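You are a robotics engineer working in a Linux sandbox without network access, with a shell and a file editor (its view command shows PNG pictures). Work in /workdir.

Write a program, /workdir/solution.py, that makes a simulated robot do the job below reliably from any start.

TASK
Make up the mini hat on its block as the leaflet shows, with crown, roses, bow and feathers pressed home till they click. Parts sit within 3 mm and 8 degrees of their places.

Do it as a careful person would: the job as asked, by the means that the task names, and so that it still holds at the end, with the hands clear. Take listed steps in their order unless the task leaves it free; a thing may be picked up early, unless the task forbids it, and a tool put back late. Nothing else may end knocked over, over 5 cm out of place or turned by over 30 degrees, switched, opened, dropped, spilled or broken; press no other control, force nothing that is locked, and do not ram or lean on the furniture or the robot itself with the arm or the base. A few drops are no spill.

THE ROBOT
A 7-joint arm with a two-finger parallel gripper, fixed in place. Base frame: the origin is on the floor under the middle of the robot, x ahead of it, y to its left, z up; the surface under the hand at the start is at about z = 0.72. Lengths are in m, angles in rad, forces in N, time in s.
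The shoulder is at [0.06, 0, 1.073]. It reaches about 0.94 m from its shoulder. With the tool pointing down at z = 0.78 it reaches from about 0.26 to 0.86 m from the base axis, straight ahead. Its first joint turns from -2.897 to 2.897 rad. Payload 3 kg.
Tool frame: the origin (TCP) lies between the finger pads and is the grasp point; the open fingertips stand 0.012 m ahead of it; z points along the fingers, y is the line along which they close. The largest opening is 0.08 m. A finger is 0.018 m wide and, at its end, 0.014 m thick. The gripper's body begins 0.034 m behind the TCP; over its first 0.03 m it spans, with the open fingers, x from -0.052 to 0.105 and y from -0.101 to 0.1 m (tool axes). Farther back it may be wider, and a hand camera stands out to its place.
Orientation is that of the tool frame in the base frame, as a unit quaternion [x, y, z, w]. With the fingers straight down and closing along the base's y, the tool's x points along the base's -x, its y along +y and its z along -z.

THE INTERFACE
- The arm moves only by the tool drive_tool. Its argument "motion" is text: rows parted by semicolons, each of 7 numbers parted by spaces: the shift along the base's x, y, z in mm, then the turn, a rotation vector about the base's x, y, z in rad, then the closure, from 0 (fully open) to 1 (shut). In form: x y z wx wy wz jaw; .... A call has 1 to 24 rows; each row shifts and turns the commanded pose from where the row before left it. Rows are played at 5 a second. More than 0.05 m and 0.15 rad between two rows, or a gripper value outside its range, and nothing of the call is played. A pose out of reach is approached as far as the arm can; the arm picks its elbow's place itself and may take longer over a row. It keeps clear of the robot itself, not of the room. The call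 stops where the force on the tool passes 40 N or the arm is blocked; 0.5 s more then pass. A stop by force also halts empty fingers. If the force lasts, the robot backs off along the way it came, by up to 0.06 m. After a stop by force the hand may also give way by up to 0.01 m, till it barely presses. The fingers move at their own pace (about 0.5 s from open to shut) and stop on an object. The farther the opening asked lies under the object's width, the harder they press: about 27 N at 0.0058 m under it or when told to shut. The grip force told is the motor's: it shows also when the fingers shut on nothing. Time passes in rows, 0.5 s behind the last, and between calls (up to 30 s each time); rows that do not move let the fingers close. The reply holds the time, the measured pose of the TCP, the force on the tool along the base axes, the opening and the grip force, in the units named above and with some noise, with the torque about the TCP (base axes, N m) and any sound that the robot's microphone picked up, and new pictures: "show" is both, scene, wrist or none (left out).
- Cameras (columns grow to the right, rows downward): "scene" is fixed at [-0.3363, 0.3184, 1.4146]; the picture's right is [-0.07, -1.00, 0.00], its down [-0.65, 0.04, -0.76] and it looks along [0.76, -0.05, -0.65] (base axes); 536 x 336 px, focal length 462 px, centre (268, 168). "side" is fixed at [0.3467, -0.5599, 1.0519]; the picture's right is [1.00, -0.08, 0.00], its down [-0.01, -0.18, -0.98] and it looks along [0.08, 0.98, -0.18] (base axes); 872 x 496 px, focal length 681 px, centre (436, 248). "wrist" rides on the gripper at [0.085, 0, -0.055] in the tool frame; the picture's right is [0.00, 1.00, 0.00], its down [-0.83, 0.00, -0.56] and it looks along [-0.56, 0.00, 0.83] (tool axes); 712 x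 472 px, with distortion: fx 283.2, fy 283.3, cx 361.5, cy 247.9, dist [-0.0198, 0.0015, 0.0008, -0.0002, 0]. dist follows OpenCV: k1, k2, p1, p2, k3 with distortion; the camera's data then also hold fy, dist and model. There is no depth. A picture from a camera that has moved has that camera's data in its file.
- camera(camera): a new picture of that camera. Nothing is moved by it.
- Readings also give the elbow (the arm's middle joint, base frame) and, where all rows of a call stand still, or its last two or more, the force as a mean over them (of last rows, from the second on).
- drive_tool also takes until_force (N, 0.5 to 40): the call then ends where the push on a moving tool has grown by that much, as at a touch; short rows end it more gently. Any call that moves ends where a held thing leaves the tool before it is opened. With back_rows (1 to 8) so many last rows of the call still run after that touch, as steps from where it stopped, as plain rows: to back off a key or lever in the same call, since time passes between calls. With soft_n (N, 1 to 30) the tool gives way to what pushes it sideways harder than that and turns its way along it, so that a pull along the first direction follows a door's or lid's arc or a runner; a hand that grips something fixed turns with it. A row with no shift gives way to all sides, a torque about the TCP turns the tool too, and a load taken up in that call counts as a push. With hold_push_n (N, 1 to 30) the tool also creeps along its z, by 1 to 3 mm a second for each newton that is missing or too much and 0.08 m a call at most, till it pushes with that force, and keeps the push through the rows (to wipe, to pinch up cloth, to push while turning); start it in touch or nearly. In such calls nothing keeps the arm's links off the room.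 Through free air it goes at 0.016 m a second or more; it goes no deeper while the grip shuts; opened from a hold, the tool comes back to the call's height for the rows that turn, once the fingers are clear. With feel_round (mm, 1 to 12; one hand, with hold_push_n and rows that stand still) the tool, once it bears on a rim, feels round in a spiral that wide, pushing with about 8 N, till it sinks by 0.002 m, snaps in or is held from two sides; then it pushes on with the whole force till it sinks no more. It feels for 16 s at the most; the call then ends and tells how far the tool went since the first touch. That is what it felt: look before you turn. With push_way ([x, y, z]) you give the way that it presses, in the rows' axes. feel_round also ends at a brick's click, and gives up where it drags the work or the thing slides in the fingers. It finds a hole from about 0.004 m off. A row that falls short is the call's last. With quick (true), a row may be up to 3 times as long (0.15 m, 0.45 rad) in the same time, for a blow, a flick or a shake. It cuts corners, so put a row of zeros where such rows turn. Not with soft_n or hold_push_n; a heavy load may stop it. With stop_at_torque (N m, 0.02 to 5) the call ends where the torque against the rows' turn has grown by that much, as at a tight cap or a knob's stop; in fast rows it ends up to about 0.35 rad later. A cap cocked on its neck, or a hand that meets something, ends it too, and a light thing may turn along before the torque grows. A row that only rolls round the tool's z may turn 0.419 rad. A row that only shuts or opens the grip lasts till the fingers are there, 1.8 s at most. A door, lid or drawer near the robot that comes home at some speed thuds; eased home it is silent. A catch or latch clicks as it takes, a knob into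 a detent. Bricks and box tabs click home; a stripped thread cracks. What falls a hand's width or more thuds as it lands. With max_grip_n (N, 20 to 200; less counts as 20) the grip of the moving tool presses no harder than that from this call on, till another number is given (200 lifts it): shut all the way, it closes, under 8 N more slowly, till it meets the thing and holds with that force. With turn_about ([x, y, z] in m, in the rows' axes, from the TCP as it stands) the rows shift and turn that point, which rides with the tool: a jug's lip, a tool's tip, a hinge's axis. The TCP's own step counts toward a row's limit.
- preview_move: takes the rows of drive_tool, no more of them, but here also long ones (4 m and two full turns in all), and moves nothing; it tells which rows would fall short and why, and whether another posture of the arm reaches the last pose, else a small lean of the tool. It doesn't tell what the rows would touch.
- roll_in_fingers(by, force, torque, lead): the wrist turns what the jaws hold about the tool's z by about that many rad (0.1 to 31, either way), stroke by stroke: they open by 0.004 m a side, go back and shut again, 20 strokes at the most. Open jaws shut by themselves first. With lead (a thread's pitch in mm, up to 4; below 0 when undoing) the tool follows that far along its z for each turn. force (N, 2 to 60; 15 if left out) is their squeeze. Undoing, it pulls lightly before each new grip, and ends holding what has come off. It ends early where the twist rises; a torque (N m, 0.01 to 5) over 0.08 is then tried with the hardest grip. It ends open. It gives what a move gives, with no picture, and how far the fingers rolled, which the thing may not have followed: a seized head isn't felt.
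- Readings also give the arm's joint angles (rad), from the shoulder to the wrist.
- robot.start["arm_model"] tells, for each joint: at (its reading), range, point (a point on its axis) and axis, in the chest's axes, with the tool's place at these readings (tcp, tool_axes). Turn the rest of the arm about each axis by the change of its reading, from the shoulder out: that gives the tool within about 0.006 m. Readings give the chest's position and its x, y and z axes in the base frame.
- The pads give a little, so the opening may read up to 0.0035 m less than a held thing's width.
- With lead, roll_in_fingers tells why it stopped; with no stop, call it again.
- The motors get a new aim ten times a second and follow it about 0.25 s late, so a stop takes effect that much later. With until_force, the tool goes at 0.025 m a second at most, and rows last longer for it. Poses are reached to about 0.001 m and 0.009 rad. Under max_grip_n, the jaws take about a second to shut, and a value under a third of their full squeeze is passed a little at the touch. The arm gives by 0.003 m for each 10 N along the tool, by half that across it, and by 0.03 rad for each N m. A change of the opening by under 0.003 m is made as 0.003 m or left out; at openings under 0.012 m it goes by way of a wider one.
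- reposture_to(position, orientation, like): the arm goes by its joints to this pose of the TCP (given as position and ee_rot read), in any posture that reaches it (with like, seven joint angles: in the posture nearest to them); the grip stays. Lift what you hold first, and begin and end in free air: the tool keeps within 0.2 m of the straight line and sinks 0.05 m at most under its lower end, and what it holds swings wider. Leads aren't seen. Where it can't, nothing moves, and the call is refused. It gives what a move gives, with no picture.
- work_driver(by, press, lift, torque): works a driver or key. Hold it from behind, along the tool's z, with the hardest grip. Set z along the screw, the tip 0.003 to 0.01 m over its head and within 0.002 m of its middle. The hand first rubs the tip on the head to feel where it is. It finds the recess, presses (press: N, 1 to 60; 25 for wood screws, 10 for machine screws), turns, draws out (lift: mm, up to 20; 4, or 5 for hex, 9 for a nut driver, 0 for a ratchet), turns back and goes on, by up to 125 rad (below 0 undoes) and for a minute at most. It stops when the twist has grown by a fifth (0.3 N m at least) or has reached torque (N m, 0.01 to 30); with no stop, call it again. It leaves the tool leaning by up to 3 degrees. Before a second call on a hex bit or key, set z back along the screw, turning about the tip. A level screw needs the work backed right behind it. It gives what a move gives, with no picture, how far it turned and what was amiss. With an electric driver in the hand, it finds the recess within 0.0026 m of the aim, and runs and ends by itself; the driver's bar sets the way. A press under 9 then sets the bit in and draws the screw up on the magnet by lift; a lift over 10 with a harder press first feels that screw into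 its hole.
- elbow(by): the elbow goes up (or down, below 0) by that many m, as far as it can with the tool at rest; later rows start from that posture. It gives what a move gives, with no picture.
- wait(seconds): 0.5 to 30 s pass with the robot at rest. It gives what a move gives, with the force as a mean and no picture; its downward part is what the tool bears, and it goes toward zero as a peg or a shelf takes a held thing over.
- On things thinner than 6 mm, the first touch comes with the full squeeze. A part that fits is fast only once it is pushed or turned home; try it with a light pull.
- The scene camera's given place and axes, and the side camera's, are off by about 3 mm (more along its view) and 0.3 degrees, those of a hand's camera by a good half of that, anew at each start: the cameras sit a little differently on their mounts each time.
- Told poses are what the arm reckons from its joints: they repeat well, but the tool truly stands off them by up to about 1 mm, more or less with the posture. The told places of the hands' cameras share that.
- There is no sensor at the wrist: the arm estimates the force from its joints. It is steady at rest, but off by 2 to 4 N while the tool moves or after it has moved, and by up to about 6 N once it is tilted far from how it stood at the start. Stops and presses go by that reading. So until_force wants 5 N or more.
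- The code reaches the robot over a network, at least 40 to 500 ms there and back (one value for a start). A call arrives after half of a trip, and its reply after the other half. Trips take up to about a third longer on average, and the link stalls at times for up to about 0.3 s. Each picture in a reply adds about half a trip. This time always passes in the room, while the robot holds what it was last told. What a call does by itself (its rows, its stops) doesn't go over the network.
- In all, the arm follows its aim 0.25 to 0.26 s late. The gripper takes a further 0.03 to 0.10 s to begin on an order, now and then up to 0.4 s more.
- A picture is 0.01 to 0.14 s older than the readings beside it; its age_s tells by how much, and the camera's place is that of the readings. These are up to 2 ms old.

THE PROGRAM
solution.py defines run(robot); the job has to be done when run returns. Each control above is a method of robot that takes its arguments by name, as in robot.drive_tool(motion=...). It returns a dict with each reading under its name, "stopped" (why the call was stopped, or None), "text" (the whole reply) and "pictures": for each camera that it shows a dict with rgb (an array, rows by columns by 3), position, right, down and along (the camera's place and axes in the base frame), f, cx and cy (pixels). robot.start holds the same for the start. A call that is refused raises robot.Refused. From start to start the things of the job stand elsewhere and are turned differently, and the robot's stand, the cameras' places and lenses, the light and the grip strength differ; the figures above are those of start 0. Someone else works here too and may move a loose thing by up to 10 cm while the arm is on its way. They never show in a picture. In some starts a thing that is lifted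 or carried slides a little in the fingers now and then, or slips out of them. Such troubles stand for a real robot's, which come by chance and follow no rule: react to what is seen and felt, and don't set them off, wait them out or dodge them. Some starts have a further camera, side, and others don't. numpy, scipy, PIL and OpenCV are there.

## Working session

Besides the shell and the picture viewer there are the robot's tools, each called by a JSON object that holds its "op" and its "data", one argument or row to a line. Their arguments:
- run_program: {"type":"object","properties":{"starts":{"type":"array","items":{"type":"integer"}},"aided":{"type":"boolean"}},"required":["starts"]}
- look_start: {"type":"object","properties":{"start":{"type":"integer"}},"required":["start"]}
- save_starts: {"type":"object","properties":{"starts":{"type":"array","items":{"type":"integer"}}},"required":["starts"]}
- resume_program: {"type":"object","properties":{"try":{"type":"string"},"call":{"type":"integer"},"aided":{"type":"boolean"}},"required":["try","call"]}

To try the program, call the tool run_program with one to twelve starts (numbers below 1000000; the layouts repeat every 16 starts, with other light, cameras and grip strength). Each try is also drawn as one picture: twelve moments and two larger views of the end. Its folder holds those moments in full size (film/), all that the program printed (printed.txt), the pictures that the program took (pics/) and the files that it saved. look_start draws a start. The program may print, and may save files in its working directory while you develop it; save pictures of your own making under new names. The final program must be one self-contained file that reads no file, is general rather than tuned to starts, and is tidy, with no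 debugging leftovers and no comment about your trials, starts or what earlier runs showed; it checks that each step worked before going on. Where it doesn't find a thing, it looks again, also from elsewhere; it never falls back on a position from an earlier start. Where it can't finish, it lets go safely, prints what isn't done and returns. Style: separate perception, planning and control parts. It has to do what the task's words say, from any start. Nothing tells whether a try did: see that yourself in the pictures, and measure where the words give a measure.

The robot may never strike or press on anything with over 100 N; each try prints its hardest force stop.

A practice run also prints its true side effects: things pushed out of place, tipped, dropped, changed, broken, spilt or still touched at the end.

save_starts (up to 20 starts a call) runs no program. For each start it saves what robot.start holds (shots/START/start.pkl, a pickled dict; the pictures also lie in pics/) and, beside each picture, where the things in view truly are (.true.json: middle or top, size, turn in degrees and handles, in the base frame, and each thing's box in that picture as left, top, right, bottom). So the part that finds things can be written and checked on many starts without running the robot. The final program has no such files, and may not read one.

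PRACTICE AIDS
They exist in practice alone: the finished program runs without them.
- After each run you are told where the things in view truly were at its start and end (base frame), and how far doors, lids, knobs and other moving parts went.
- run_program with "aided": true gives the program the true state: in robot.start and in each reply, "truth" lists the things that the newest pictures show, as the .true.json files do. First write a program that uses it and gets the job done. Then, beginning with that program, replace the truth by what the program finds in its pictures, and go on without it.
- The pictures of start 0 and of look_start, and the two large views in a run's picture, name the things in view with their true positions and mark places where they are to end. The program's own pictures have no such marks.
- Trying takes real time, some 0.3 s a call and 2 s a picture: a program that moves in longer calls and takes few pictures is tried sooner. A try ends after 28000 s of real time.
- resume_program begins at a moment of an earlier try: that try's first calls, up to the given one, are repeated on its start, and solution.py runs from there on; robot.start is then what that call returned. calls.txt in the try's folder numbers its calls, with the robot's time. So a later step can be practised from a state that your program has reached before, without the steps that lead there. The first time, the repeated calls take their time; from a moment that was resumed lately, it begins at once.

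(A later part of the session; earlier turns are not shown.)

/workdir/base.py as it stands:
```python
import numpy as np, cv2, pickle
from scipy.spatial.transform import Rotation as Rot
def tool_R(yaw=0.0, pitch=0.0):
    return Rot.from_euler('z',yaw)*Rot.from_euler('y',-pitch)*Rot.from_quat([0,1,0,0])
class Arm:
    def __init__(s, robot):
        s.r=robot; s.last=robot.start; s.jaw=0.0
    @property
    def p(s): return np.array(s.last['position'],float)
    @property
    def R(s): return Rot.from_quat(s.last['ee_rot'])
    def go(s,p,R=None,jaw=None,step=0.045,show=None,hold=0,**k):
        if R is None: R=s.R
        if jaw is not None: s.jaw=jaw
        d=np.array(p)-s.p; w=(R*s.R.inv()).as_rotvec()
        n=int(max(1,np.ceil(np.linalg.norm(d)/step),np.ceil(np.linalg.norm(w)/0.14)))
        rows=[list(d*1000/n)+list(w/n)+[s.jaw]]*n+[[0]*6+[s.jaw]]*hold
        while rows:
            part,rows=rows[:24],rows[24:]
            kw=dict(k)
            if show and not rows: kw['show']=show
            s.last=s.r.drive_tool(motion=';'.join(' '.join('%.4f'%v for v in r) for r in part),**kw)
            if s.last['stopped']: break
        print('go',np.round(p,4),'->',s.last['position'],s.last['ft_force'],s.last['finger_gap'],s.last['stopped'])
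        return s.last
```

View /workdir/tmp/a.png

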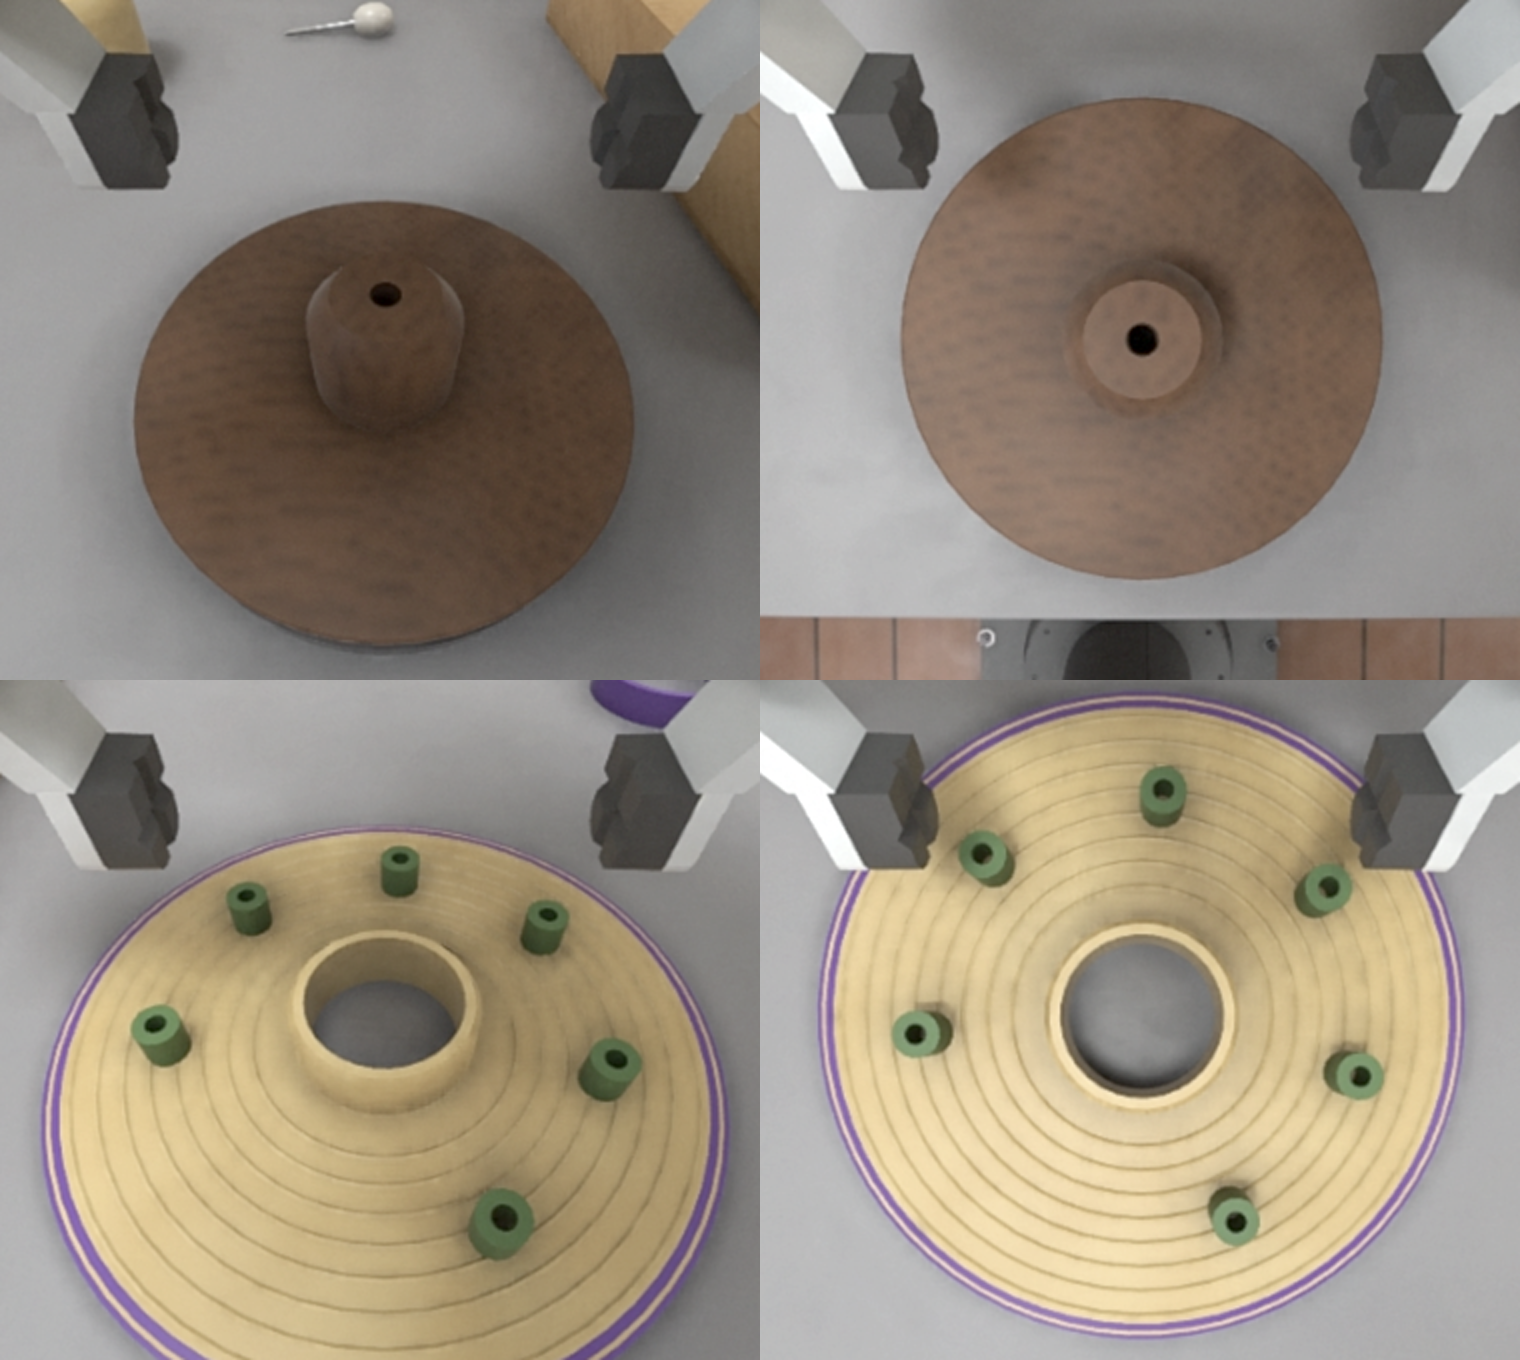

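View /workdir/tmp/b.png

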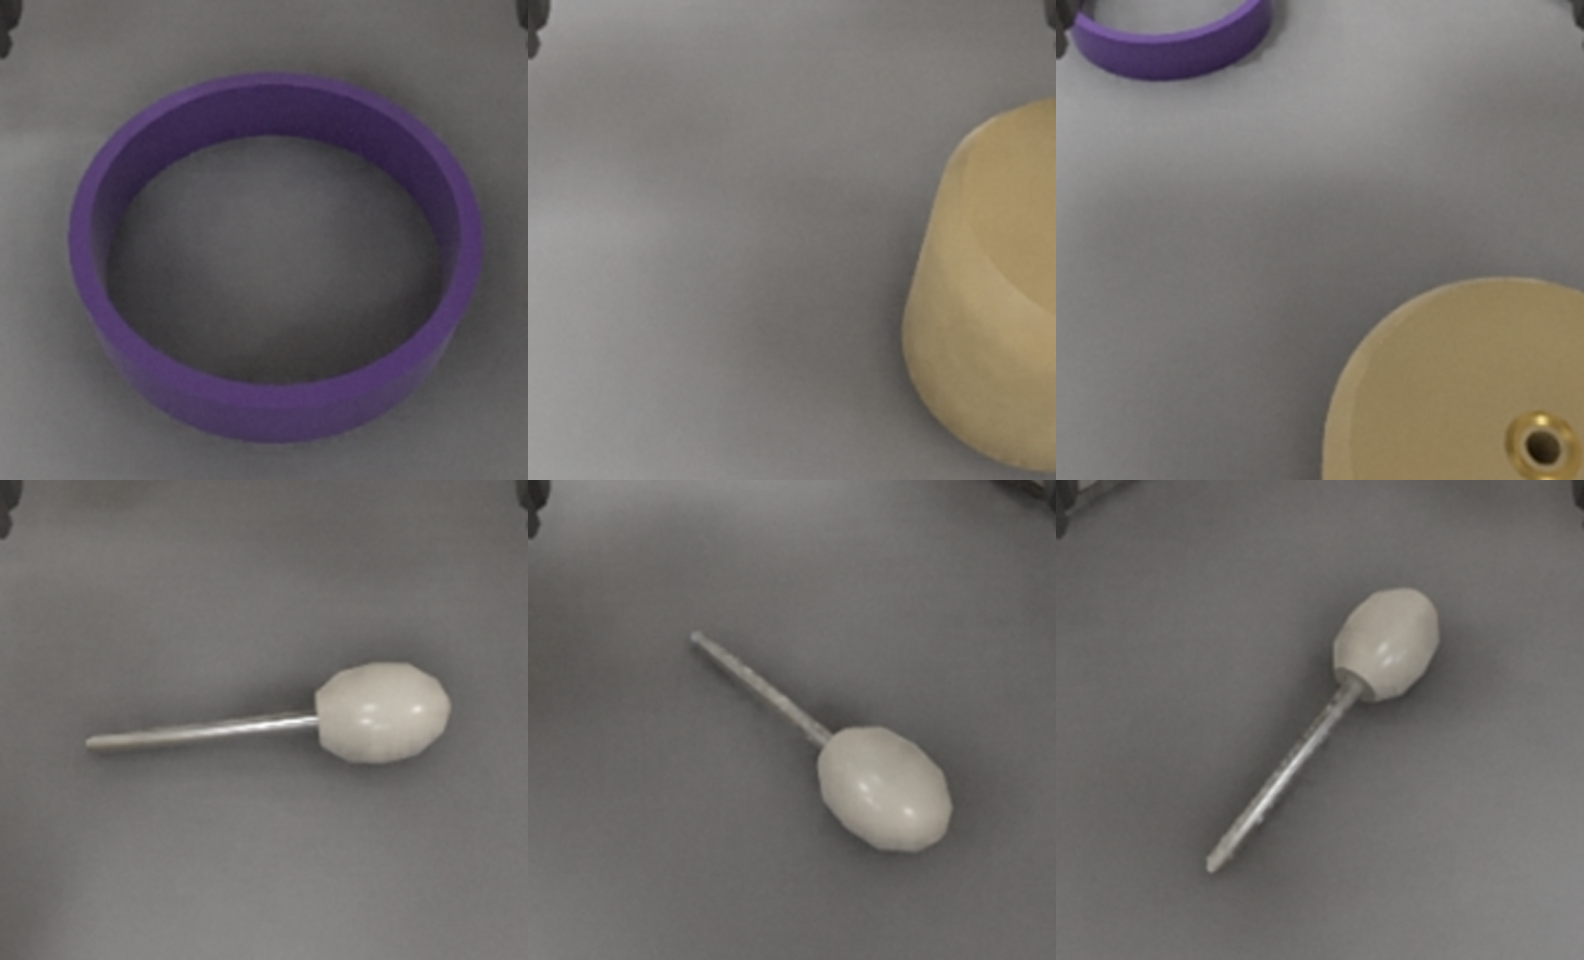

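View /workdir/tmp/c.png

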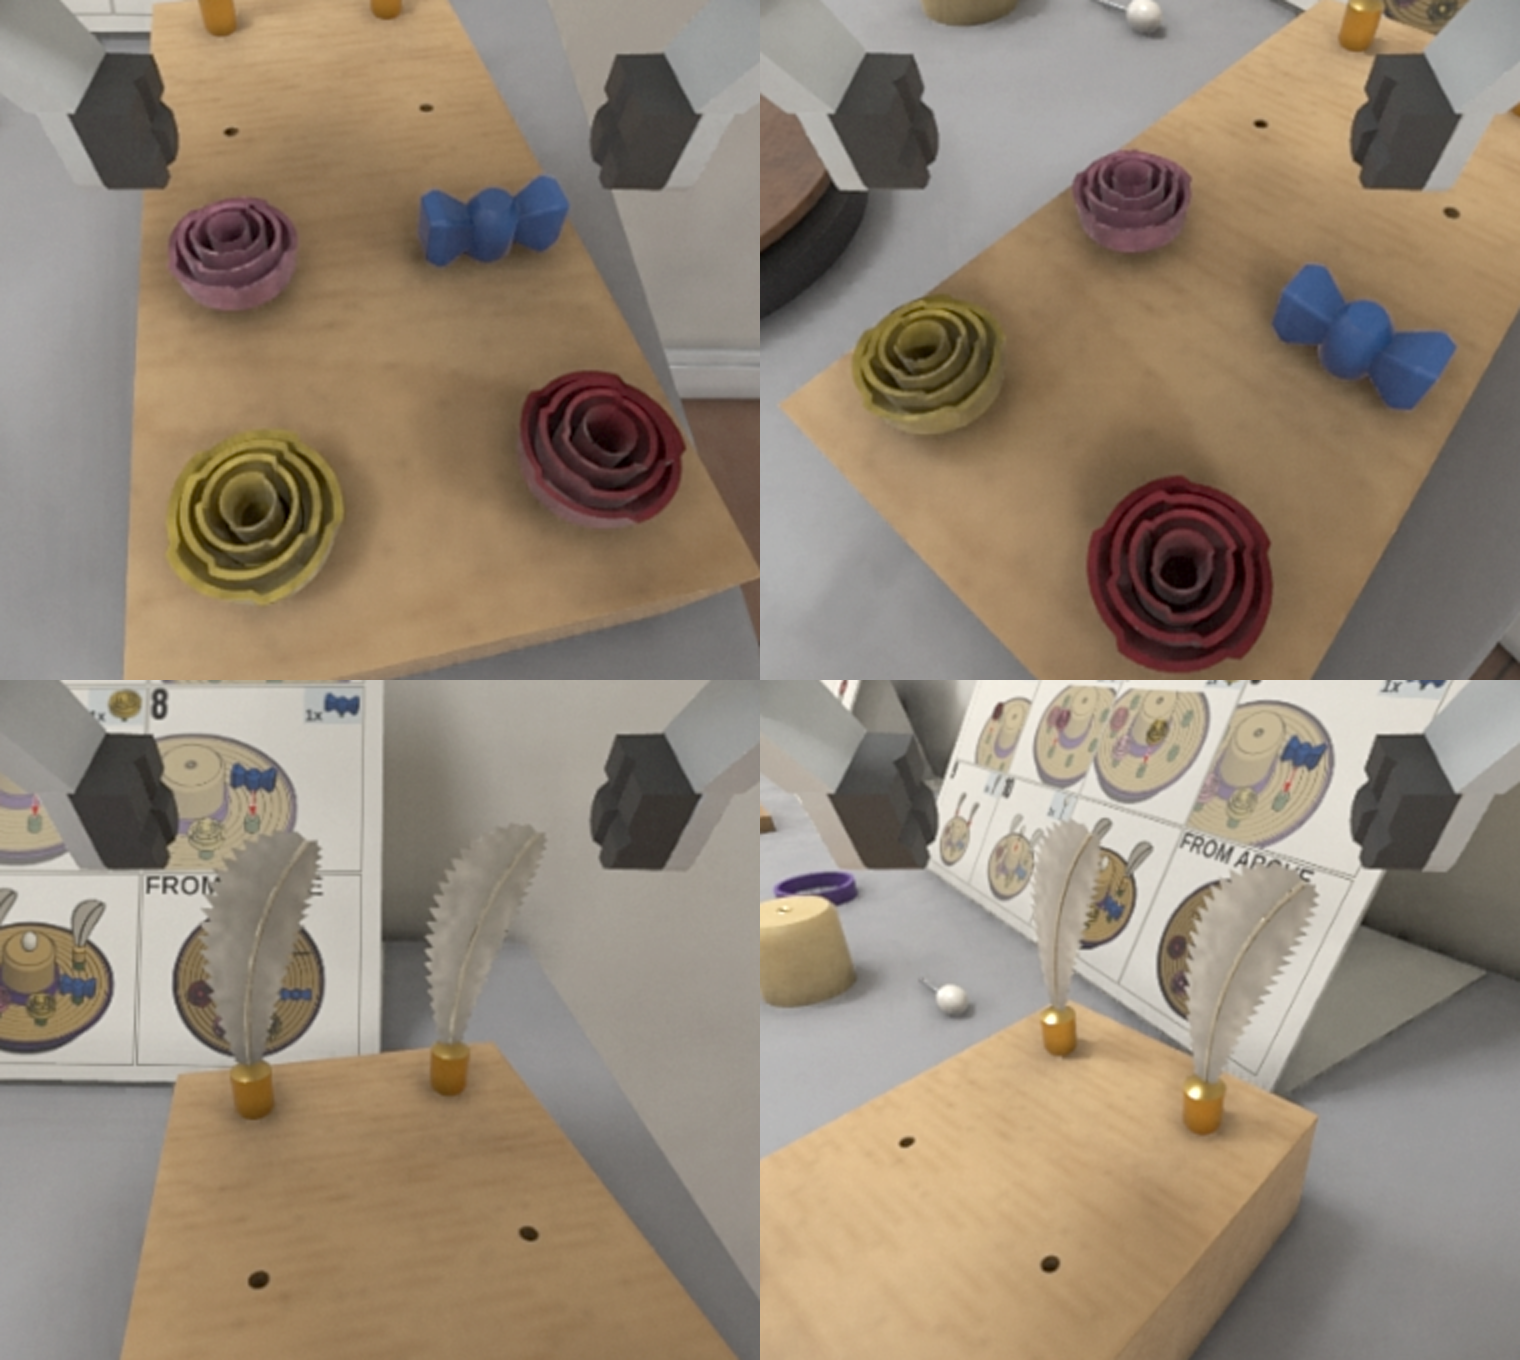

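```bash
cd /workdir; cat > tmp/f.py <<'E'
import pickle, cv2, numpy as np
from scipy.spatial.transform import Rotation as Rot
ims=[]
for s in range(16):
    st=pickle.load(open(f'shots/{s}/start.pkl','rb'))
    w=st['pictures']['wrist']; am=st['arm_model']
    R=Rot.from_quat(st['ee_rot'])
    print(s,np.round(R.inv().apply(w['position']-st['position'])*1000,1),np.round(R.inv().apply(w['right']),4),np.round(R.inv().apply(w['along']),4),w['f'],w['fy'],w['cx'],w['cy'],w['dist'][:2],st['finger_gap'])
    if s<8: ims.append(cv2.resize(np.hstack([w['rgb'][310:410,180:275,::-1],w['rgb'][310:410,455:550,::-1]]),None,fx=2,fy=2,interpolation=cv2.INTER_CUBIC))
S=pickle.load(open('runs/003_start6/close6.pkl','rb'))
for n,w,p,q,_ in S[:12]:
    R=Rot.from_quat(q)
    print(n,q,np.round(R.inv().apply(w['position']-p)*1000,1),np.round(R.inv().apply(w['right']),4),np.round(R.inv().apply(w['along']),4))
j=[cv2.resize(S[i][1]['rgb'][270:470,235:488,::-1],(507,400),interpolation=cv2.INTER_CUBIC) for i in (26,27,28)]
j=np.hstack(j)[:,:1520]
cv2.imwrite('tmp/a.png',(255*(np.vstack([np.hstack(ims[:4]),np.hstack(ims[4:]),j])/255)**0.7).astype(np.uint8))
E
python3 tmp/f.py
```

```text
0 [ 84.7  -0.3 -55.2] [2.4e-03 1.0e+00 4.0e-04] [-0.5633  0.001   0.8263] 283.2 283.3 361.5 247.9 [-0.0198  0.0015] 0.08
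1 [ 84.6  -0.1 -55.1] [-2.e-04  1.e+00 -1.e-03] [-5.624e-01  7.000e-04  8.269e-01] 283.2 283.3 361.5 247.9 [-0.0198  0.0015] 0.08
2 [ 85.3  -0.1 -54.6] [-3.e-04  1.e+00 -1.e-04] [-5.613e-01 -1.000e-04  8.276e-01] 283.2 283.3 361.5 247.9 [-0.0198  0.0015] 0.08
3 [ 85.4  -0.  -55.1] [-4.e-04  1.e+00  1.e-04] [-5.620e-01 -3.000e-04  8.271e-01] 283.2 283.3 361.5 247.9 [-0.0198  0.0015] 0.08
4 [ 85.1   0.  -54.8] [ 7.e-04  1.e+00 -6.e-04] [-0.5637  0.0009  0.826 ] 283.2 283.3 361.5 247.9 [-0.0198  0.0015] 0.08
5 [ 85.1  -0.1 -55. ] [1.0e-04 1.0e+00 2.1e-03] [-0.5635 -0.0017  0.8262] 283.2 283.3 361.5 247.9 [-0.0198  0.0015] 0.0801
6 [ 84.7   0.1 -55.1] [-5.e-04  1.e+00  7.e-04] [-0.5627 -0.0009  0.8266] 283.2 283.3 361.5 247.9 [-0.0198  0.0015] 0.08
7 [ 85.5   0.3 -55.3] [6.e-04 1.e+00 1.e-04] [-5.618e-01  2.000e-04  8.273e-01] 283.2 283.3 361.5 247.9 [-0.0198  0.0015] 0.08
8 [ 85.3  -0.1 -55.3] [1.e-04 1.e+00 1.e-04] [-0.5625  0.      0.8268] 283.2 283.3 361.5 247.9 [-0.0198  0.0015] 0.08
9 [ 85.4  -0.5 -55.3] [-2.0e-04  1.0e+00 -2.1e-03] [-0.5611  0.0017  0.8277] 283.2 283.3 361.5 247.9 [-0.0198  0.0015] 0.08
10 [ 85.3  -0.3 -55.1] [-3.e-04  1.e+00  7.e-04] [-5.620e-01 -7.000e-04  8.271e-01] 283.2 283.3 361.5 247.9 [-0.0198  0.0015] 0.0801
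11 [ 85.1   0.2 -55.4] [ 0.e+00  1.e+00 -6.e-04] [-5.620e-01  5.000e-04  8.271e-01] 283.2 283.3 361.5 247.9 [-0.0198  0.0015] 0.0799
12 [ 85.1  -0.1 -55.3] [9.e-04 1.e+00 7.e-04] [-5.628e-01 -1.000e-04  8.266e-01] 283.2 283.3 361.5 247.9 [-0.0198  0.0015] 0.0802
13 [ 85.1   0.2 -55.3] [0.0013 1.     0.0013] [-5.625e-01 -3.000e-04  8.268e-01] 283.2 283.3 361.5 247.9 [-0.0198  0.0015] 0.0799
14 [ 85.2   0.3 -54.8] [-1.4e-03  1.0e+00 -9.0e-04] [-5.616e-01 -1.000e-04  8.274e-01] 283.2 283.3 361.5 247.9 [-0.0198  0.0015] 0.08
15 [ 85.3  -0.2 -55.3] [6.e-04 1.e+00 4.e-04] [-5.609e-01  1.000e-04  8.279e-01] 283.2 283.3 361.5 247.9 [-0.0198  0.0015] 0.0802
block [0.0, 1.0, -0.003, -0.001] [ 84.8   0.2 -54.8] [ 1.1e-03  1.0e+00 -4.0e-04] [-0.5624  0.0009  0.8269]
block [-0.434, 0.901, 0.0, 0.0] [ 84.6  -0.1 -55.1] [0.0017 1.     0.0013] [-5.620e-01 -1.000e-04  8.272e-01]
block [0.434, 0.901, 0.002, 0.001] [ 84.9   0.1 -55.1] [ 1.0000e-04  1.0001e+00 -4.0000e-04] [-5.635e-01  4.000e-04  8.261e-01]
block [0.001, 0.955, -0.001, -0.296] [ 84.8   0.2 -55.1] [6.e-04 1.e+00 8.e-04] [-5.623e-01 -3.000e-04  8.270e-01]
brim [0.002, 1.0, 0.001, 0.0] [ 85.    0.3 -54.8] [1.2e-03 1.0e+00 4.0e-04] [-5.632e-01  3.000e-04  8.263e-01]
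brim [-0.437, 0.9, 0.002, -0.001] [ 84.6   0.  -55.2] [-5.0e-04  1.0e+00  2.2e-03] [-0.5619 -0.0022  0.8272]
brim [0.435, 0.9, 0.001, 0.0] [ 85.2   0.5 -55.2] [1.000e-04 9.999e-01 7.000e-04] [-5.640e-01 -5.000e-04  8.258e-01]
brim [-0.001, 0.955, -0.002, -0.296] [ 85.1   0.3 -55.1] [-0.0011  1.     -0.    ] [-5.633e-01 -6.000e-04  8.262e-01]
band [-0.002, 1.0, 0.0, 0.002] [ 84.9   0.  -54.7] [7.e-04 1.e+00 1.e-04] [-5.645e-01  3.000e-04  8.255e-01]
band [-0.432, 0.902, 0.001, 0.002] [ 84.9  -0.2 -55.3] [0.0012 1.     0.0015] [-5.612e-01 -6.000e-04  8.277e-01]
band [0.433, 0.901, -0.001, -0.001] [ 85.2   0.1 -55.2] [ 0.0013  1.0001 -0.0011] [-0.562   0.0016  0.8271]
crown [0.001, 1.0, 0.001, 0.001] [ 84.8   0.1 -55.2] [-1.e-04  1.e+00  4.e-04] [-5.625e-01 -3.000e-04  8.268e-01]
```

View /workdir/tmp/a.png

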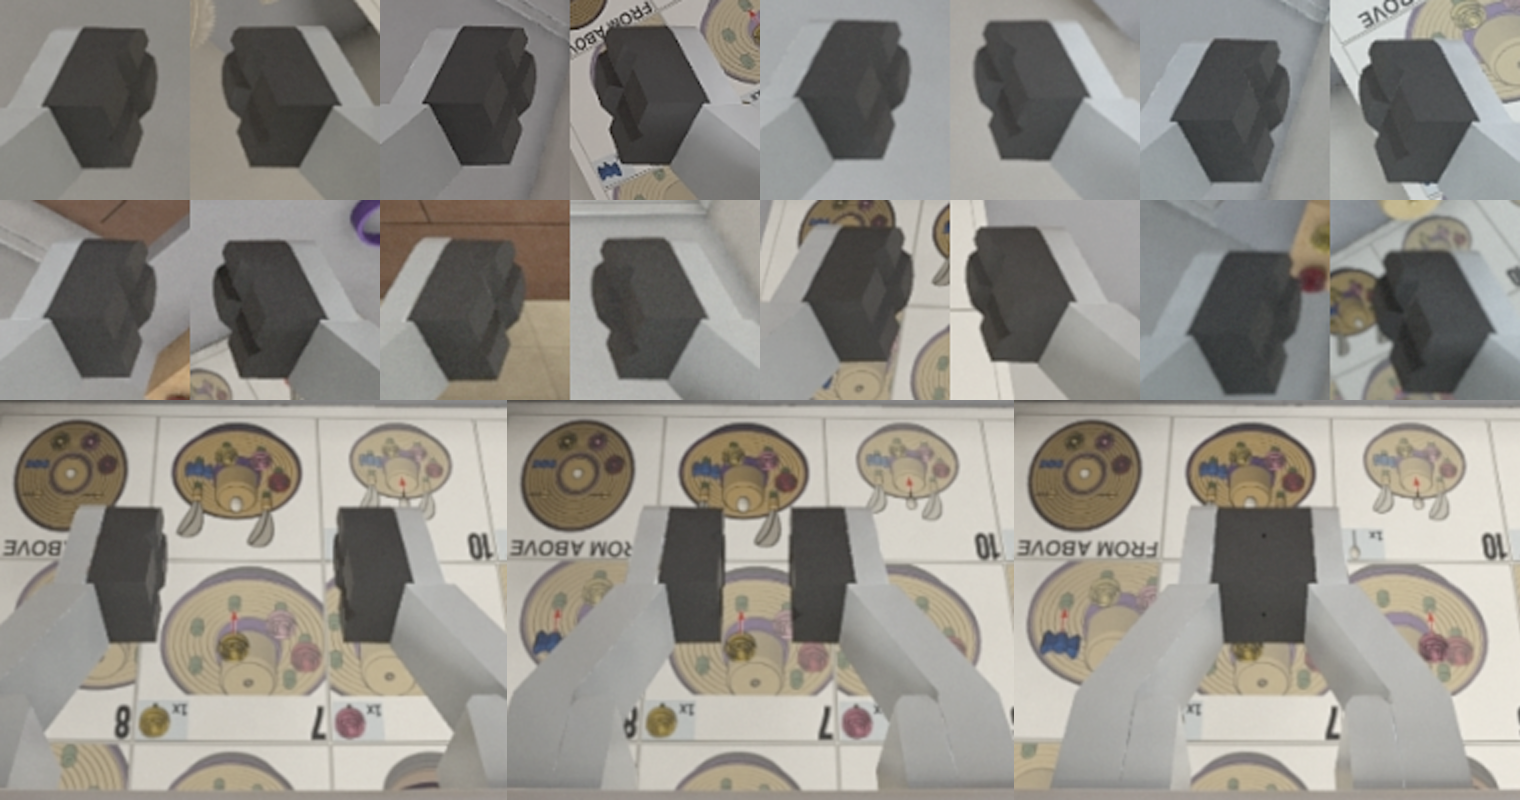

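```bash
cd /workdir; mkdir -p src; cat > geo.py <<'E'
import numpy as np, cv2, pickle
from scipy.spatial.transform import Rotation as Rot
from scipy.optimize import least_squares
from scipy.ndimage import map_coordinates, gaussian_filter1d
A=np.arctan2(85,125)
MOUNT_P=np.array([0.085,0,-0.055])
MOUNT_R=np.array([[0,1,0],[-np.cos(A),0,-np.sin(A)],[-np.sin(A),0,np.cos(A)]]).T   # columns right, down, along in tool axes
class View:
    def __init__(s,pic,cal=None):
        s.pic=pic; s.rgb=pic['rgb']; s.im=s.rgb.astype(np.float32)
        s.R0=Rot.from_matrix(np.array([pic['right'],pic['down'],pic['along']]).T).as_matrix(); s.p0=np.array(pic['position'],float)
        s.Rt=s.R0@MOUNT_R.T; s.pt=s.p0-s.Rt@MOUNT_P
        s.f=np.array([pic['f'],pic.get('fy',pic['f'])]); s.c=np.array([pic['cx'],pic['cy']]); s.d=np.array(pic.get('dist',np.zeros(5)))
        s.cal(np.zeros(6) if cal is None else cal)
    def cal(s,c):
        s.p=s.p0+s.Rt@c[:3]; s.R=s.R0@Rot.from_rotvec(c[3:]).as_matrix()
    def project(s,P):
        q=(np.asarray(P)-s.p)@s.R; x=q[...,0]/q[...,2]; y=q[...,1]/q[...,2]; r=x*x+y*y
        k1,k2,p1,p2,k3=s.d; g=1+r*(k1+r*(k2+r*k3))
        return np.stack([x*g+2*p1*x*y+p2*(r+2*x*x),y*g+p1*(r+2*y*y)+2*p2*x*y],-1)*s.f+s.c-0.5
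    def ray(s,uv):
        K=np.array([[s.f[0],0,s.c[0]-.5],[0,s.f[1],s.c[1]-.5],[0,0,1]])
        q=cv2.undistortPoints(np.array(uv,float).reshape(-1,1,2),K,s.d).reshape(-1,2)
        return np.c_[q,np.ones(len(q))]@s.R.T
    def plane(s,uv,z):
        d=s.ray(uv); return s.p+d*((z-s.p[2])/d[:,2:3])
def ring(r,z,c=(0,0),n=48):
    a=np.arange(n)*2*np.pi/n
    return np.c_[c[0]+r*np.cos(a),c[1]+r*np.sin(a),np.full(n,z)]
def edges(v,uv,nr,L,sign=0):
    t=np.arange(-L-1,L+1.01,0.5)
    q=uv[:,None]+nr[:,None]*t[None,:,None]
    pr=np.stack([map_coordinates(v.im[...,k],[q[...,1],q[...,0]],order=1,mode='nearest') for k in range(3)],-1)
    g=gaussian_filter1d(pr,1.2,axis=1,order=1)
    m=np.linalg.norm(g,axis=-1)
    if sign: m=m*(np.sign(g.sum(-1))==sign)
    i=np.argmax((m*np.exp(-.5*(t/L)**2))[:,2:-2],1)+2; k=np.arange(len(uv))
    a,b,c=m[k,i-1],m[k,i],m[k,i+1]
    return t[i]+0.5*np.clip(0.5*(a-c)/np.minimum(a-2*b+c,-1e-6),-1,1), b
def draw(v,pts,k=3,box=None,col=(0,255,0),gam=0.7):
    P=np.vstack(pts)
    x0,y0,x1,y1=box if box else (max(0,int(P[:,0].min()-15)),max(0,int(P[:,1].min()-15)),int(P[:,0].max()+15),int(P[:,1].max()+15))
    im=(255*(v.rgb[y0:y1,x0:x1,::-1]/255)**gam).astype(np.uint8)
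    im=cv2.resize(im,None,fx=k,fy=k,interpolation=cv2.INTER_CUBIC)
    for p in P: cv2.circle(im,tuple(np.round(((p-[x0,y0])+.5)*k-.5).astype(int)),1,col,-1)
    return im
def sheet(ims,cols,name):
    H=max(i.shape[0] for i in ims);W=max(i.shape[1] for i in ims)
    ims=[np.pad(i,((0,H-i.shape[0]),(0,W-i.shape[1]),(0,0))) for i in ims]
    while len(ims)%cols: ims.append(np.zeros_like(ims[0]))
    cv2.imwrite(name,np.vstack([np.hstack(ims[r:r+cols]) for r in range(0,len(ims),cols)]))
def fit_rings(views,model,x0,scale,Ls=(8,5,3,2,2),prior=None):
    """model(x,vi)-> list of (points3d closed ring, sign); x[:6] is the mount correction"""
    x=np.array(x0,float)
    for L in Ls:
        obs=[]
        for vi,v in enumerate(views):
            v.cal(x[:6]); o=[]
            for P,sign in model(x,vi):
                uv=v.project(P); t=np.roll(uv,-1,0)-np.roll(uv,1,0); n=np.c_[t[:,1],-t[:,0]]; n/=np.linalg.norm(n,axis=1)[:,None]
                if np.sum(n*(uv-uv.mean(0)))<0: n=-n
                size=np.linalg.norm(uv-uv.mean(0),axis=1).mean()
                d,s=edges(v,uv,n,min(L,max(2,size*.6)),sign)
                ok=(s>2)&(uv[:,0]>5)&(uv[:,1]>5)&(uv[:,0]<706)&(uv[:,1]<466)
                o.append((uv+n*d[:,None],n,ok))
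            obs.append(o)
        def res(y):
            r=[]
            for vi,(v,o) in enumerate(zip(views,obs)):
                v.cal(y[:6])
                for (P,_),(e,n,ok) in zip(model(y,vi),o): r.append((np.sum((v.project(P)-e)*n,1))[ok])
            if prior is not None: r.append(prior(y))
            return np.concatenate(r)
        s=least_squares(res,x,x_scale=scale,loss='cauchy',f_scale=L/8); x=s.x
    print('median res',np.median(abs(s.fun)))
    return x
E
cat > tmp/m1.py <<'E'
import sys; sys.path.insert(0,'.')
from geo import *
np.set_printoptions(precision=2,suppress=True,linewidth=160)
S=pickle.load(open('runs/003_start6/close6.pkl','rb'))
V=[View(S[i][1]) for i in (4,5,6,7)]
# socket holes
obs=[]
for v in V:
    im=v.im; g=(im[...,1]-im[...,0]>6)&(im[...,1]-im[...,2]>6)
    g=cv2.morphologyEx(g.astype(np.uint8),cv2.MORPH_CLOSE,np.ones((7,7)))
    n,lab,st,ce=cv2.connectedComponentsWithStats(g); o=[]
    for i in range(1,n):
        if st[i,4]<150: continue
        m=cv2.erode((lab==i).astype(np.uint8),np.ones((3,3)))>0
        gr=im[...,1]; b=cv2.morphologyEx(gr,cv2.MORPH_BLACKHAT,cv2.getStructuringElement(cv2.MORPH_ELLIPSE,(17,17)))*m
        b2=cv2.GaussianBlur(b,(0,0),2); y,x=np.unravel_index(b2.argmax(),b.shape)
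        w=np.clip(b[y-8:y+9,x-8:x+9]-0.4*b2.max(),0,0.3*b2.max()); yy,xx=np.mgrid[-8:9,-8:9]
        o.append([x+(w*xx).sum()/w.sum(),y+(w*yy).sum()/w.sum()])
    P=v.plane(o,0.733)-[0.483,0.339,0]
    print(np.degrees(np.arctan2(P[:,1],P[:,0]))-60,np.hypot(P[:,0],P[:,1])*1000)
    obs.append(np.array(o))
ANG=np.radians([35,145,195,245,295,345])
def res(x):
    r=[]
    for v,o in zip(V,obs):
        v.cal(x[:6]); P=np.c_[x[6]+x[10]*np.cos(ANG+x[9]),x[7]+x[10]*np.sin(ANG+x[9]),np.full(6,x[8])]
        uv=v.project(P); d=o[:,None]-uv[None]; j=np.linalg.norm(d,axis=2).argmin(1); r.append(d[np.arange(len(o)),j].ravel())
    return np.concatenate(r+[x[3:6]/0.003*0.3])
s=least_squares(res,[0]*6+[0.483,0.339,0.733,np.radians(60),0.05],x_scale=0.001,loss='soft_l1',f_scale=.3)
print(s.x*1000,np.degrees(s.x[9]),s.fun)
E
python3 tmp/m1.py
```

```text
Traceback (most recent call last):
  File "/workdir/tmp/m1.py", line 18, in <module>
    o.append([x+(w*xx).sum()/w.sum(),y+(w*yy).sum()/w.sum()])
                 ~^~~
ValueError: operands could not be broadcast together with shapes (17,10) (17,17) 
```

```bash
cd /workdir; sed -i 's/if st\[i,4\]<150: continue/if st[i,4]<150 or ce[i,0]>680 or ce[i,0]<30 or ce[i,1]<20 or ce[i,1]>420: continue/' tmp/m1.py; python3 tmp/m1.py
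```

```text
[-213.02 -164.01   33.83 -115.39  -16.32  -66.31] [49.84 51.93 50.02 51.65 49.38 49.59]
[-162.06 -212.69 -114.05  -65.61   33.63  -16.8 ] [51.36 51.75 52.3  52.05 48.97 49.62]
[  33.77 -213.7   -16.71 -164.51  -66.35 -115.68] [49.94 51.26 50.76 51.36 51.26 50.81]
[-214.05 -164.46   34.15 -115.47  -16.45  -66.36] [51.08 52.07 50.1  52.43 51.01 51.87]
[   7.51    0.83   -5.45  -23.07   -1.58    0.97  483.8   338.5   733.52 1042.55   54.33] 59.73343164559468 [ 0.46  1.78 -0.11 -0.67  0.18 -0.16  0.24 -0.06 -0.9  -0.74  0.2  -1.28 -2.57  0.6  -0.49 -6.49  0.38  0.08  0.45  0.64 -0.75 -0.5   0.3  -0.81  0.25  0.03
 -0.4  -0.07 -0.15  0.28  0.12  0.34 -0.38  0.78 -0.5  -0.03  0.66 -0.01 -0.03 -0.76  0.34 -0.27 -1.    0.11  1.14  0.55 -0.15  1.1  -2.31 -0.16  0.1 ]
```

```bash
cd /workdir; cat base.py > solution.py; cat >> solution.py <<'E'
def raw(robot,rows,**k):
    r=robot.drive_tool(motion=';'.join(' '.join('%.4f'%v for v in x) for x in rows),**k)
    c=r['pictures']['wrist']['position'] if 'show' in k else ''
    print(rows[0],len(rows),r['t'],r['position'],r['ee_rot'],r['ft_force'],c,r['pictures']['wrist']['along'] if 'show' in k else '',r['pictures']['wrist']['right'] if 'show' in k else '')
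    return r
def view(a,tgt,yaw,pitch,dist,name,store,off=(0,0,0)):
    R=tool_R(yaw,pitch)
    cam=np.array(tgt)-R.apply([-0.56,0,0.83])*dist+off
    p=cam-R.apply([0.085,0,-0.055])
    a.go(p,R,hold=3)
    r=a.r.camera(camera='wrist')
    store.append((name,r['pictures']['wrist'],r.get('position'),r.get('ee_rot'),r.get('truth')))
def run(robot):
    a=Arm(robot); S=[]
    a.go([0.50,0.339,0.95],tool_R()); a.go([0.50,0.339,0.80],tool_R())
    for i in range(3):
        r=robot.camera(camera='wrist'); print(r.keys(),r['pictures']['wrist']['position'],r['pictures']['wrist']['along'])
    for i in range(2): raw(robot,[[0]*7],show='wrist')
    for i in range(6): raw(robot,[[0.3,0,0,0,0,0,0]],show='wrist')
    for i in range(4): raw(robot,[[0,-0.3,0,0,0,0,0]],show='wrist')
    for i in range(3): raw(robot,[[-1,0,0,0,0,0,0]],show='wrist')
    for i in range(3): raw(robot,[[0,0,10,0,0,0,0]],show='wrist')
    for i in range(3): a.last=raw(robot,[[0,0,-10,0,0,0,0]],show='wrist')
    t=[0.483,0.339,0.73]
    for yaw,pitch,d,off in ((0,0,.13,(0,0,0)),(0,0,.2,(0,0,0)),(0,0,.14,(.05,0,0)),(0,0,.14,(0,.05,0)),(0,0,.14,(0,-.05,0)),(.8,0,.13,(0,0,0)),(1.6,0,.13,(0,0,0)),(2.4,0,.13,(0,0,0)),(1,-.5,.14,(0,0,0)),(0,-.5,.14,(0,0,0)),(-.8,0,.13,(0,0,0)),(-1.6,0,.13,(0,0,0)),(0,.4,.15,(0,0,0)),(0,.7,.16,(0,0,0))):
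        view(a,t,yaw,pitch,d,'brim',S,off)
    pickle.dump(S,open('close.pkl','wb'))
E
```

```text
(no output)
```

{"op": "run_program", "data": {
  "starts": [6]
}}

```text
start 6: the program ran to its end; ended at 62 s after 54 calls; force stops 0; side effects: none; picture: runs/004_start6/film.png
truly, at the start (base frame, m): hat block middle [0.457, -0.017, 0.749], turned 89.0 degrees; straw hat brim middle [0.483, 0.339, 0.729], turned 60.0 degrees; hat band middle [0.658, 0.221, 0.726], turned -73.0 degrees; pearl hatpin middle [0.673, 0.005, 0.725], turned 5.0 degrees; straw hat crown middle [0.629, 0.115, 0.743], turned -92.0 degrees; hat feather middle [0.672, -0.139, 0.799], turned -78.0 degrees; hat rose middle [0.507, -0.228, 0.769], turned -78.0 degrees; hat rose middle [0.554, -0.157, 0.769], turned -78.0 degrees; hat rose middle [0.495, -0.169, 0.769], turned -78.0 degrees; hat bow middle [0.566, -0.215, 0.768], turned -78.0 degrees; hat feather middle [0.685, -0.198, 0.799], turned -78.0 degrees; mini hat leaflet middle [0.843, 0.04, 0.853], turned -91.0 degrees; trimmings block middle [0.589, -0.18, 0.742], turned -78.0 degrees
truly, at the end (base frame, m): hat block middle [0.457, -0.017, 0.749], turned 89.0 degrees; straw hat brim middle [0.483, 0.339, 0.729], turned 60.0 degrees; hat band middle [0.658, 0.221, 0.726], turned -73.0 degrees; pearl hatpin middle [0.673, 0.005, 0.725], turned 5.0 degrees; straw hat crown middle [0.629, 0.115, 0.743], turned -92.0 degrees; hat feather middle [0.672, -0.139, 0.799], turned -78.0 degrees; hat rose middle [0.507, -0.228, 0.769], turned -78.0 degrees; hat rose middle [0.554, -0.157, 0.769], turned -78.0 degrees; hat rose middle [0.495, -0.169, 0.769], turned -78.0 degrees; hat bow middle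 [0.566, -0.215, 0.768], turned -78.0 degrees; hat feather middle [0.685, -0.198, 0.799], turned -78.0 degrees; little balloon middle [0.465, 0.51, 0.763], turned -90.0 degrees; little balloon middle [0.525, 0.51, 0.763], turned -90.0 degrees; little balloon middle [0.585, 0.51, 0.763], turned -90.0 degrees; brass pole middle [0.465, 0.572, 0.788], turned -90.0 degrees; carousel parts board middle [0.555, 0.54, 0.738], turned -90.0 degrees
0, 1.0, 0.0, 0.0] [0.2, 1.7, -0.7] [0.4147 0.3392 0.8546] [ 5.630e-01 -7.000e-04 -8.264e-01] [ 3.e-04  1.e+00 -6.e-04]
[-1, 0, 0, 0, 0, 0, 0] 1 19.9 [0.4987, 0.3398, 0.7995] [0.0, 1.0, 0.0, 0.0] [0.0, 1.3, -0.8] [0.4137 0.3399 0.8546] [ 5.628e-01 -7.000e-04 -8.266e-01] [ 1.e-04  1.e+00 -8.e-04]
[0, 0, 10, 0, 0, 0, 0] 1 20.8 [0.4981, 0.3386, 0.8095] [0.0, 1.0, 0.0, 0.0] [-0.3, 0.7, -1.2] [0.413  0.3391 0.8646] [ 5.627e-01 -6.000e-04 -8.267e-01] [ 7.e-04  1.e+00 -2.e-04]
[0, 0, 10, 0, 0, 0, 0] 1 21.8 [0.4984, 0.339, 0.8194] [0.0, 1.0, 0.0, 0.0] [-1.6, 1.9, -0.7] [0.4133 0.3394 0.8746] [ 5.629e-01 -4.000e-04 -8.266e-01] [ 1.e-04  1.e+00 -5.e-04]
[0, 0, 10, 0, 0, 0, 0] 1 22.7 [0.4983, 0.3391, 0.8293] [0.0, 1.0, 0.0, 0.0] [-0.5, -1.2, -1.4] [0.4133 0.3394 0.8843] [ 5.631e-01 -6.000e-04 -8.264e-01] [ 4.e-04  1.e+00 -5.e-04]
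[0, 0, -10, 0, 0, 0, 0] 1 23.7 [0.4984, 0.3397, 0.82] [0.0, 1.0, 0.0, 0.0] [-0.5, -0.7, -0.7] [0.4134 0.3399 0.8752] [ 5.625e-01 -5.000e-04 -8.268e-01] [ 6.e-04  1.e+00 -1.e-04]
[0, 0, -10, 0, 0, 0, 0] 1 24.6 [0.4985, 0.3401, 0.8102] [0.0, 1.0, 0.0, 0.0] [-1.1, 0.0, -0.3] [0.4135 0.34   0.8657] [ 0.5627 -0.0009 -0.8267] [ 6.e-04  1.e+00 -7.e-04]
[0, 0, -10, 0, 0, 0, 0] 1 25.6 [0.4985, 0.3394, 0.7997] [0.0, 1.0, 0.0, 0.0] [-0.9, -0.4, 0.8] [0.4136 0.3397 0.8546] [ 5.626e-01 -8.000e-04 -8.267e-01] [-1.e-04  1.e+00 -1.e-03]
go [0.4952 0.339  0.7829] -> [0.4951, 0.3387, 0.7829] [-0.8, 1.7, -0.3] 0.08 None
go [0.456 0.339 0.841] -> [0.4559, 0.339, 0.8411] [0.6, 1.0, -0.4] 0.08 None
go [0.5396 0.339  0.7912] -> [0.5396, 0.3391, 0.7908] [-1.9, 0.2, -1.1] 0.08 None
go [0.4896 0.389  0.7912] -> [0.4894, 0.3887, 0.7914] [-0.7, -0.6, -0.3] 0.08 None
go [0.4896 0.289  0.7912] -> [0.4895, 0.2892, 0.7916] [-1.3, 1.2, 0.5] 0.08 None
go [0.4915 0.3478 0.7829] -> [0.4924, 0.3483, 0.7828] [-1.1, 0.2, -0.9] 0.08 None
go [0.4826 0.3512 0.7829] -> [0.4822, 0.3509, 0.7836] [-0.9, 1.5, 0.4] 0.08 None
go [0.474  0.3472 0.7829] -> [0.4739, 0.3475, 0.7828] [-0.7, 1.5, -0.9] 0.08 None
go [0.502  0.3686 0.7805] -> [0.5019, 0.3682, 0.7798] [-0.3, 0.3, -1.0] 0.08 None
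go [0.5181 0.339  0.7805] -> [0.5185, 0.3394, 0.7808] [-1.2, -1.0, -1.2] 0.08 None
go [0.4915 0.3302 0.7829] -> [0.4911, 0.3309, 0.7829] [-0.5, 0.5, -1.8] 0.08 None
go [0.4826 0.3268 0.7829] -> [0.4824, 0.3268, 0.7834] [-1.1, 0.9, -0.5] 0.08 None
go [0.4569 0.339  0.7944] -> [0.4572, 0.3382, 0.7941] [-0.9, 1.2, -0.7] 0.08 None
go [0.4294 0.339  0.7865] -> [0.4296, 0.3393, 0.7866] [-1.3, 1.0, -1.5] 0.08 None
```

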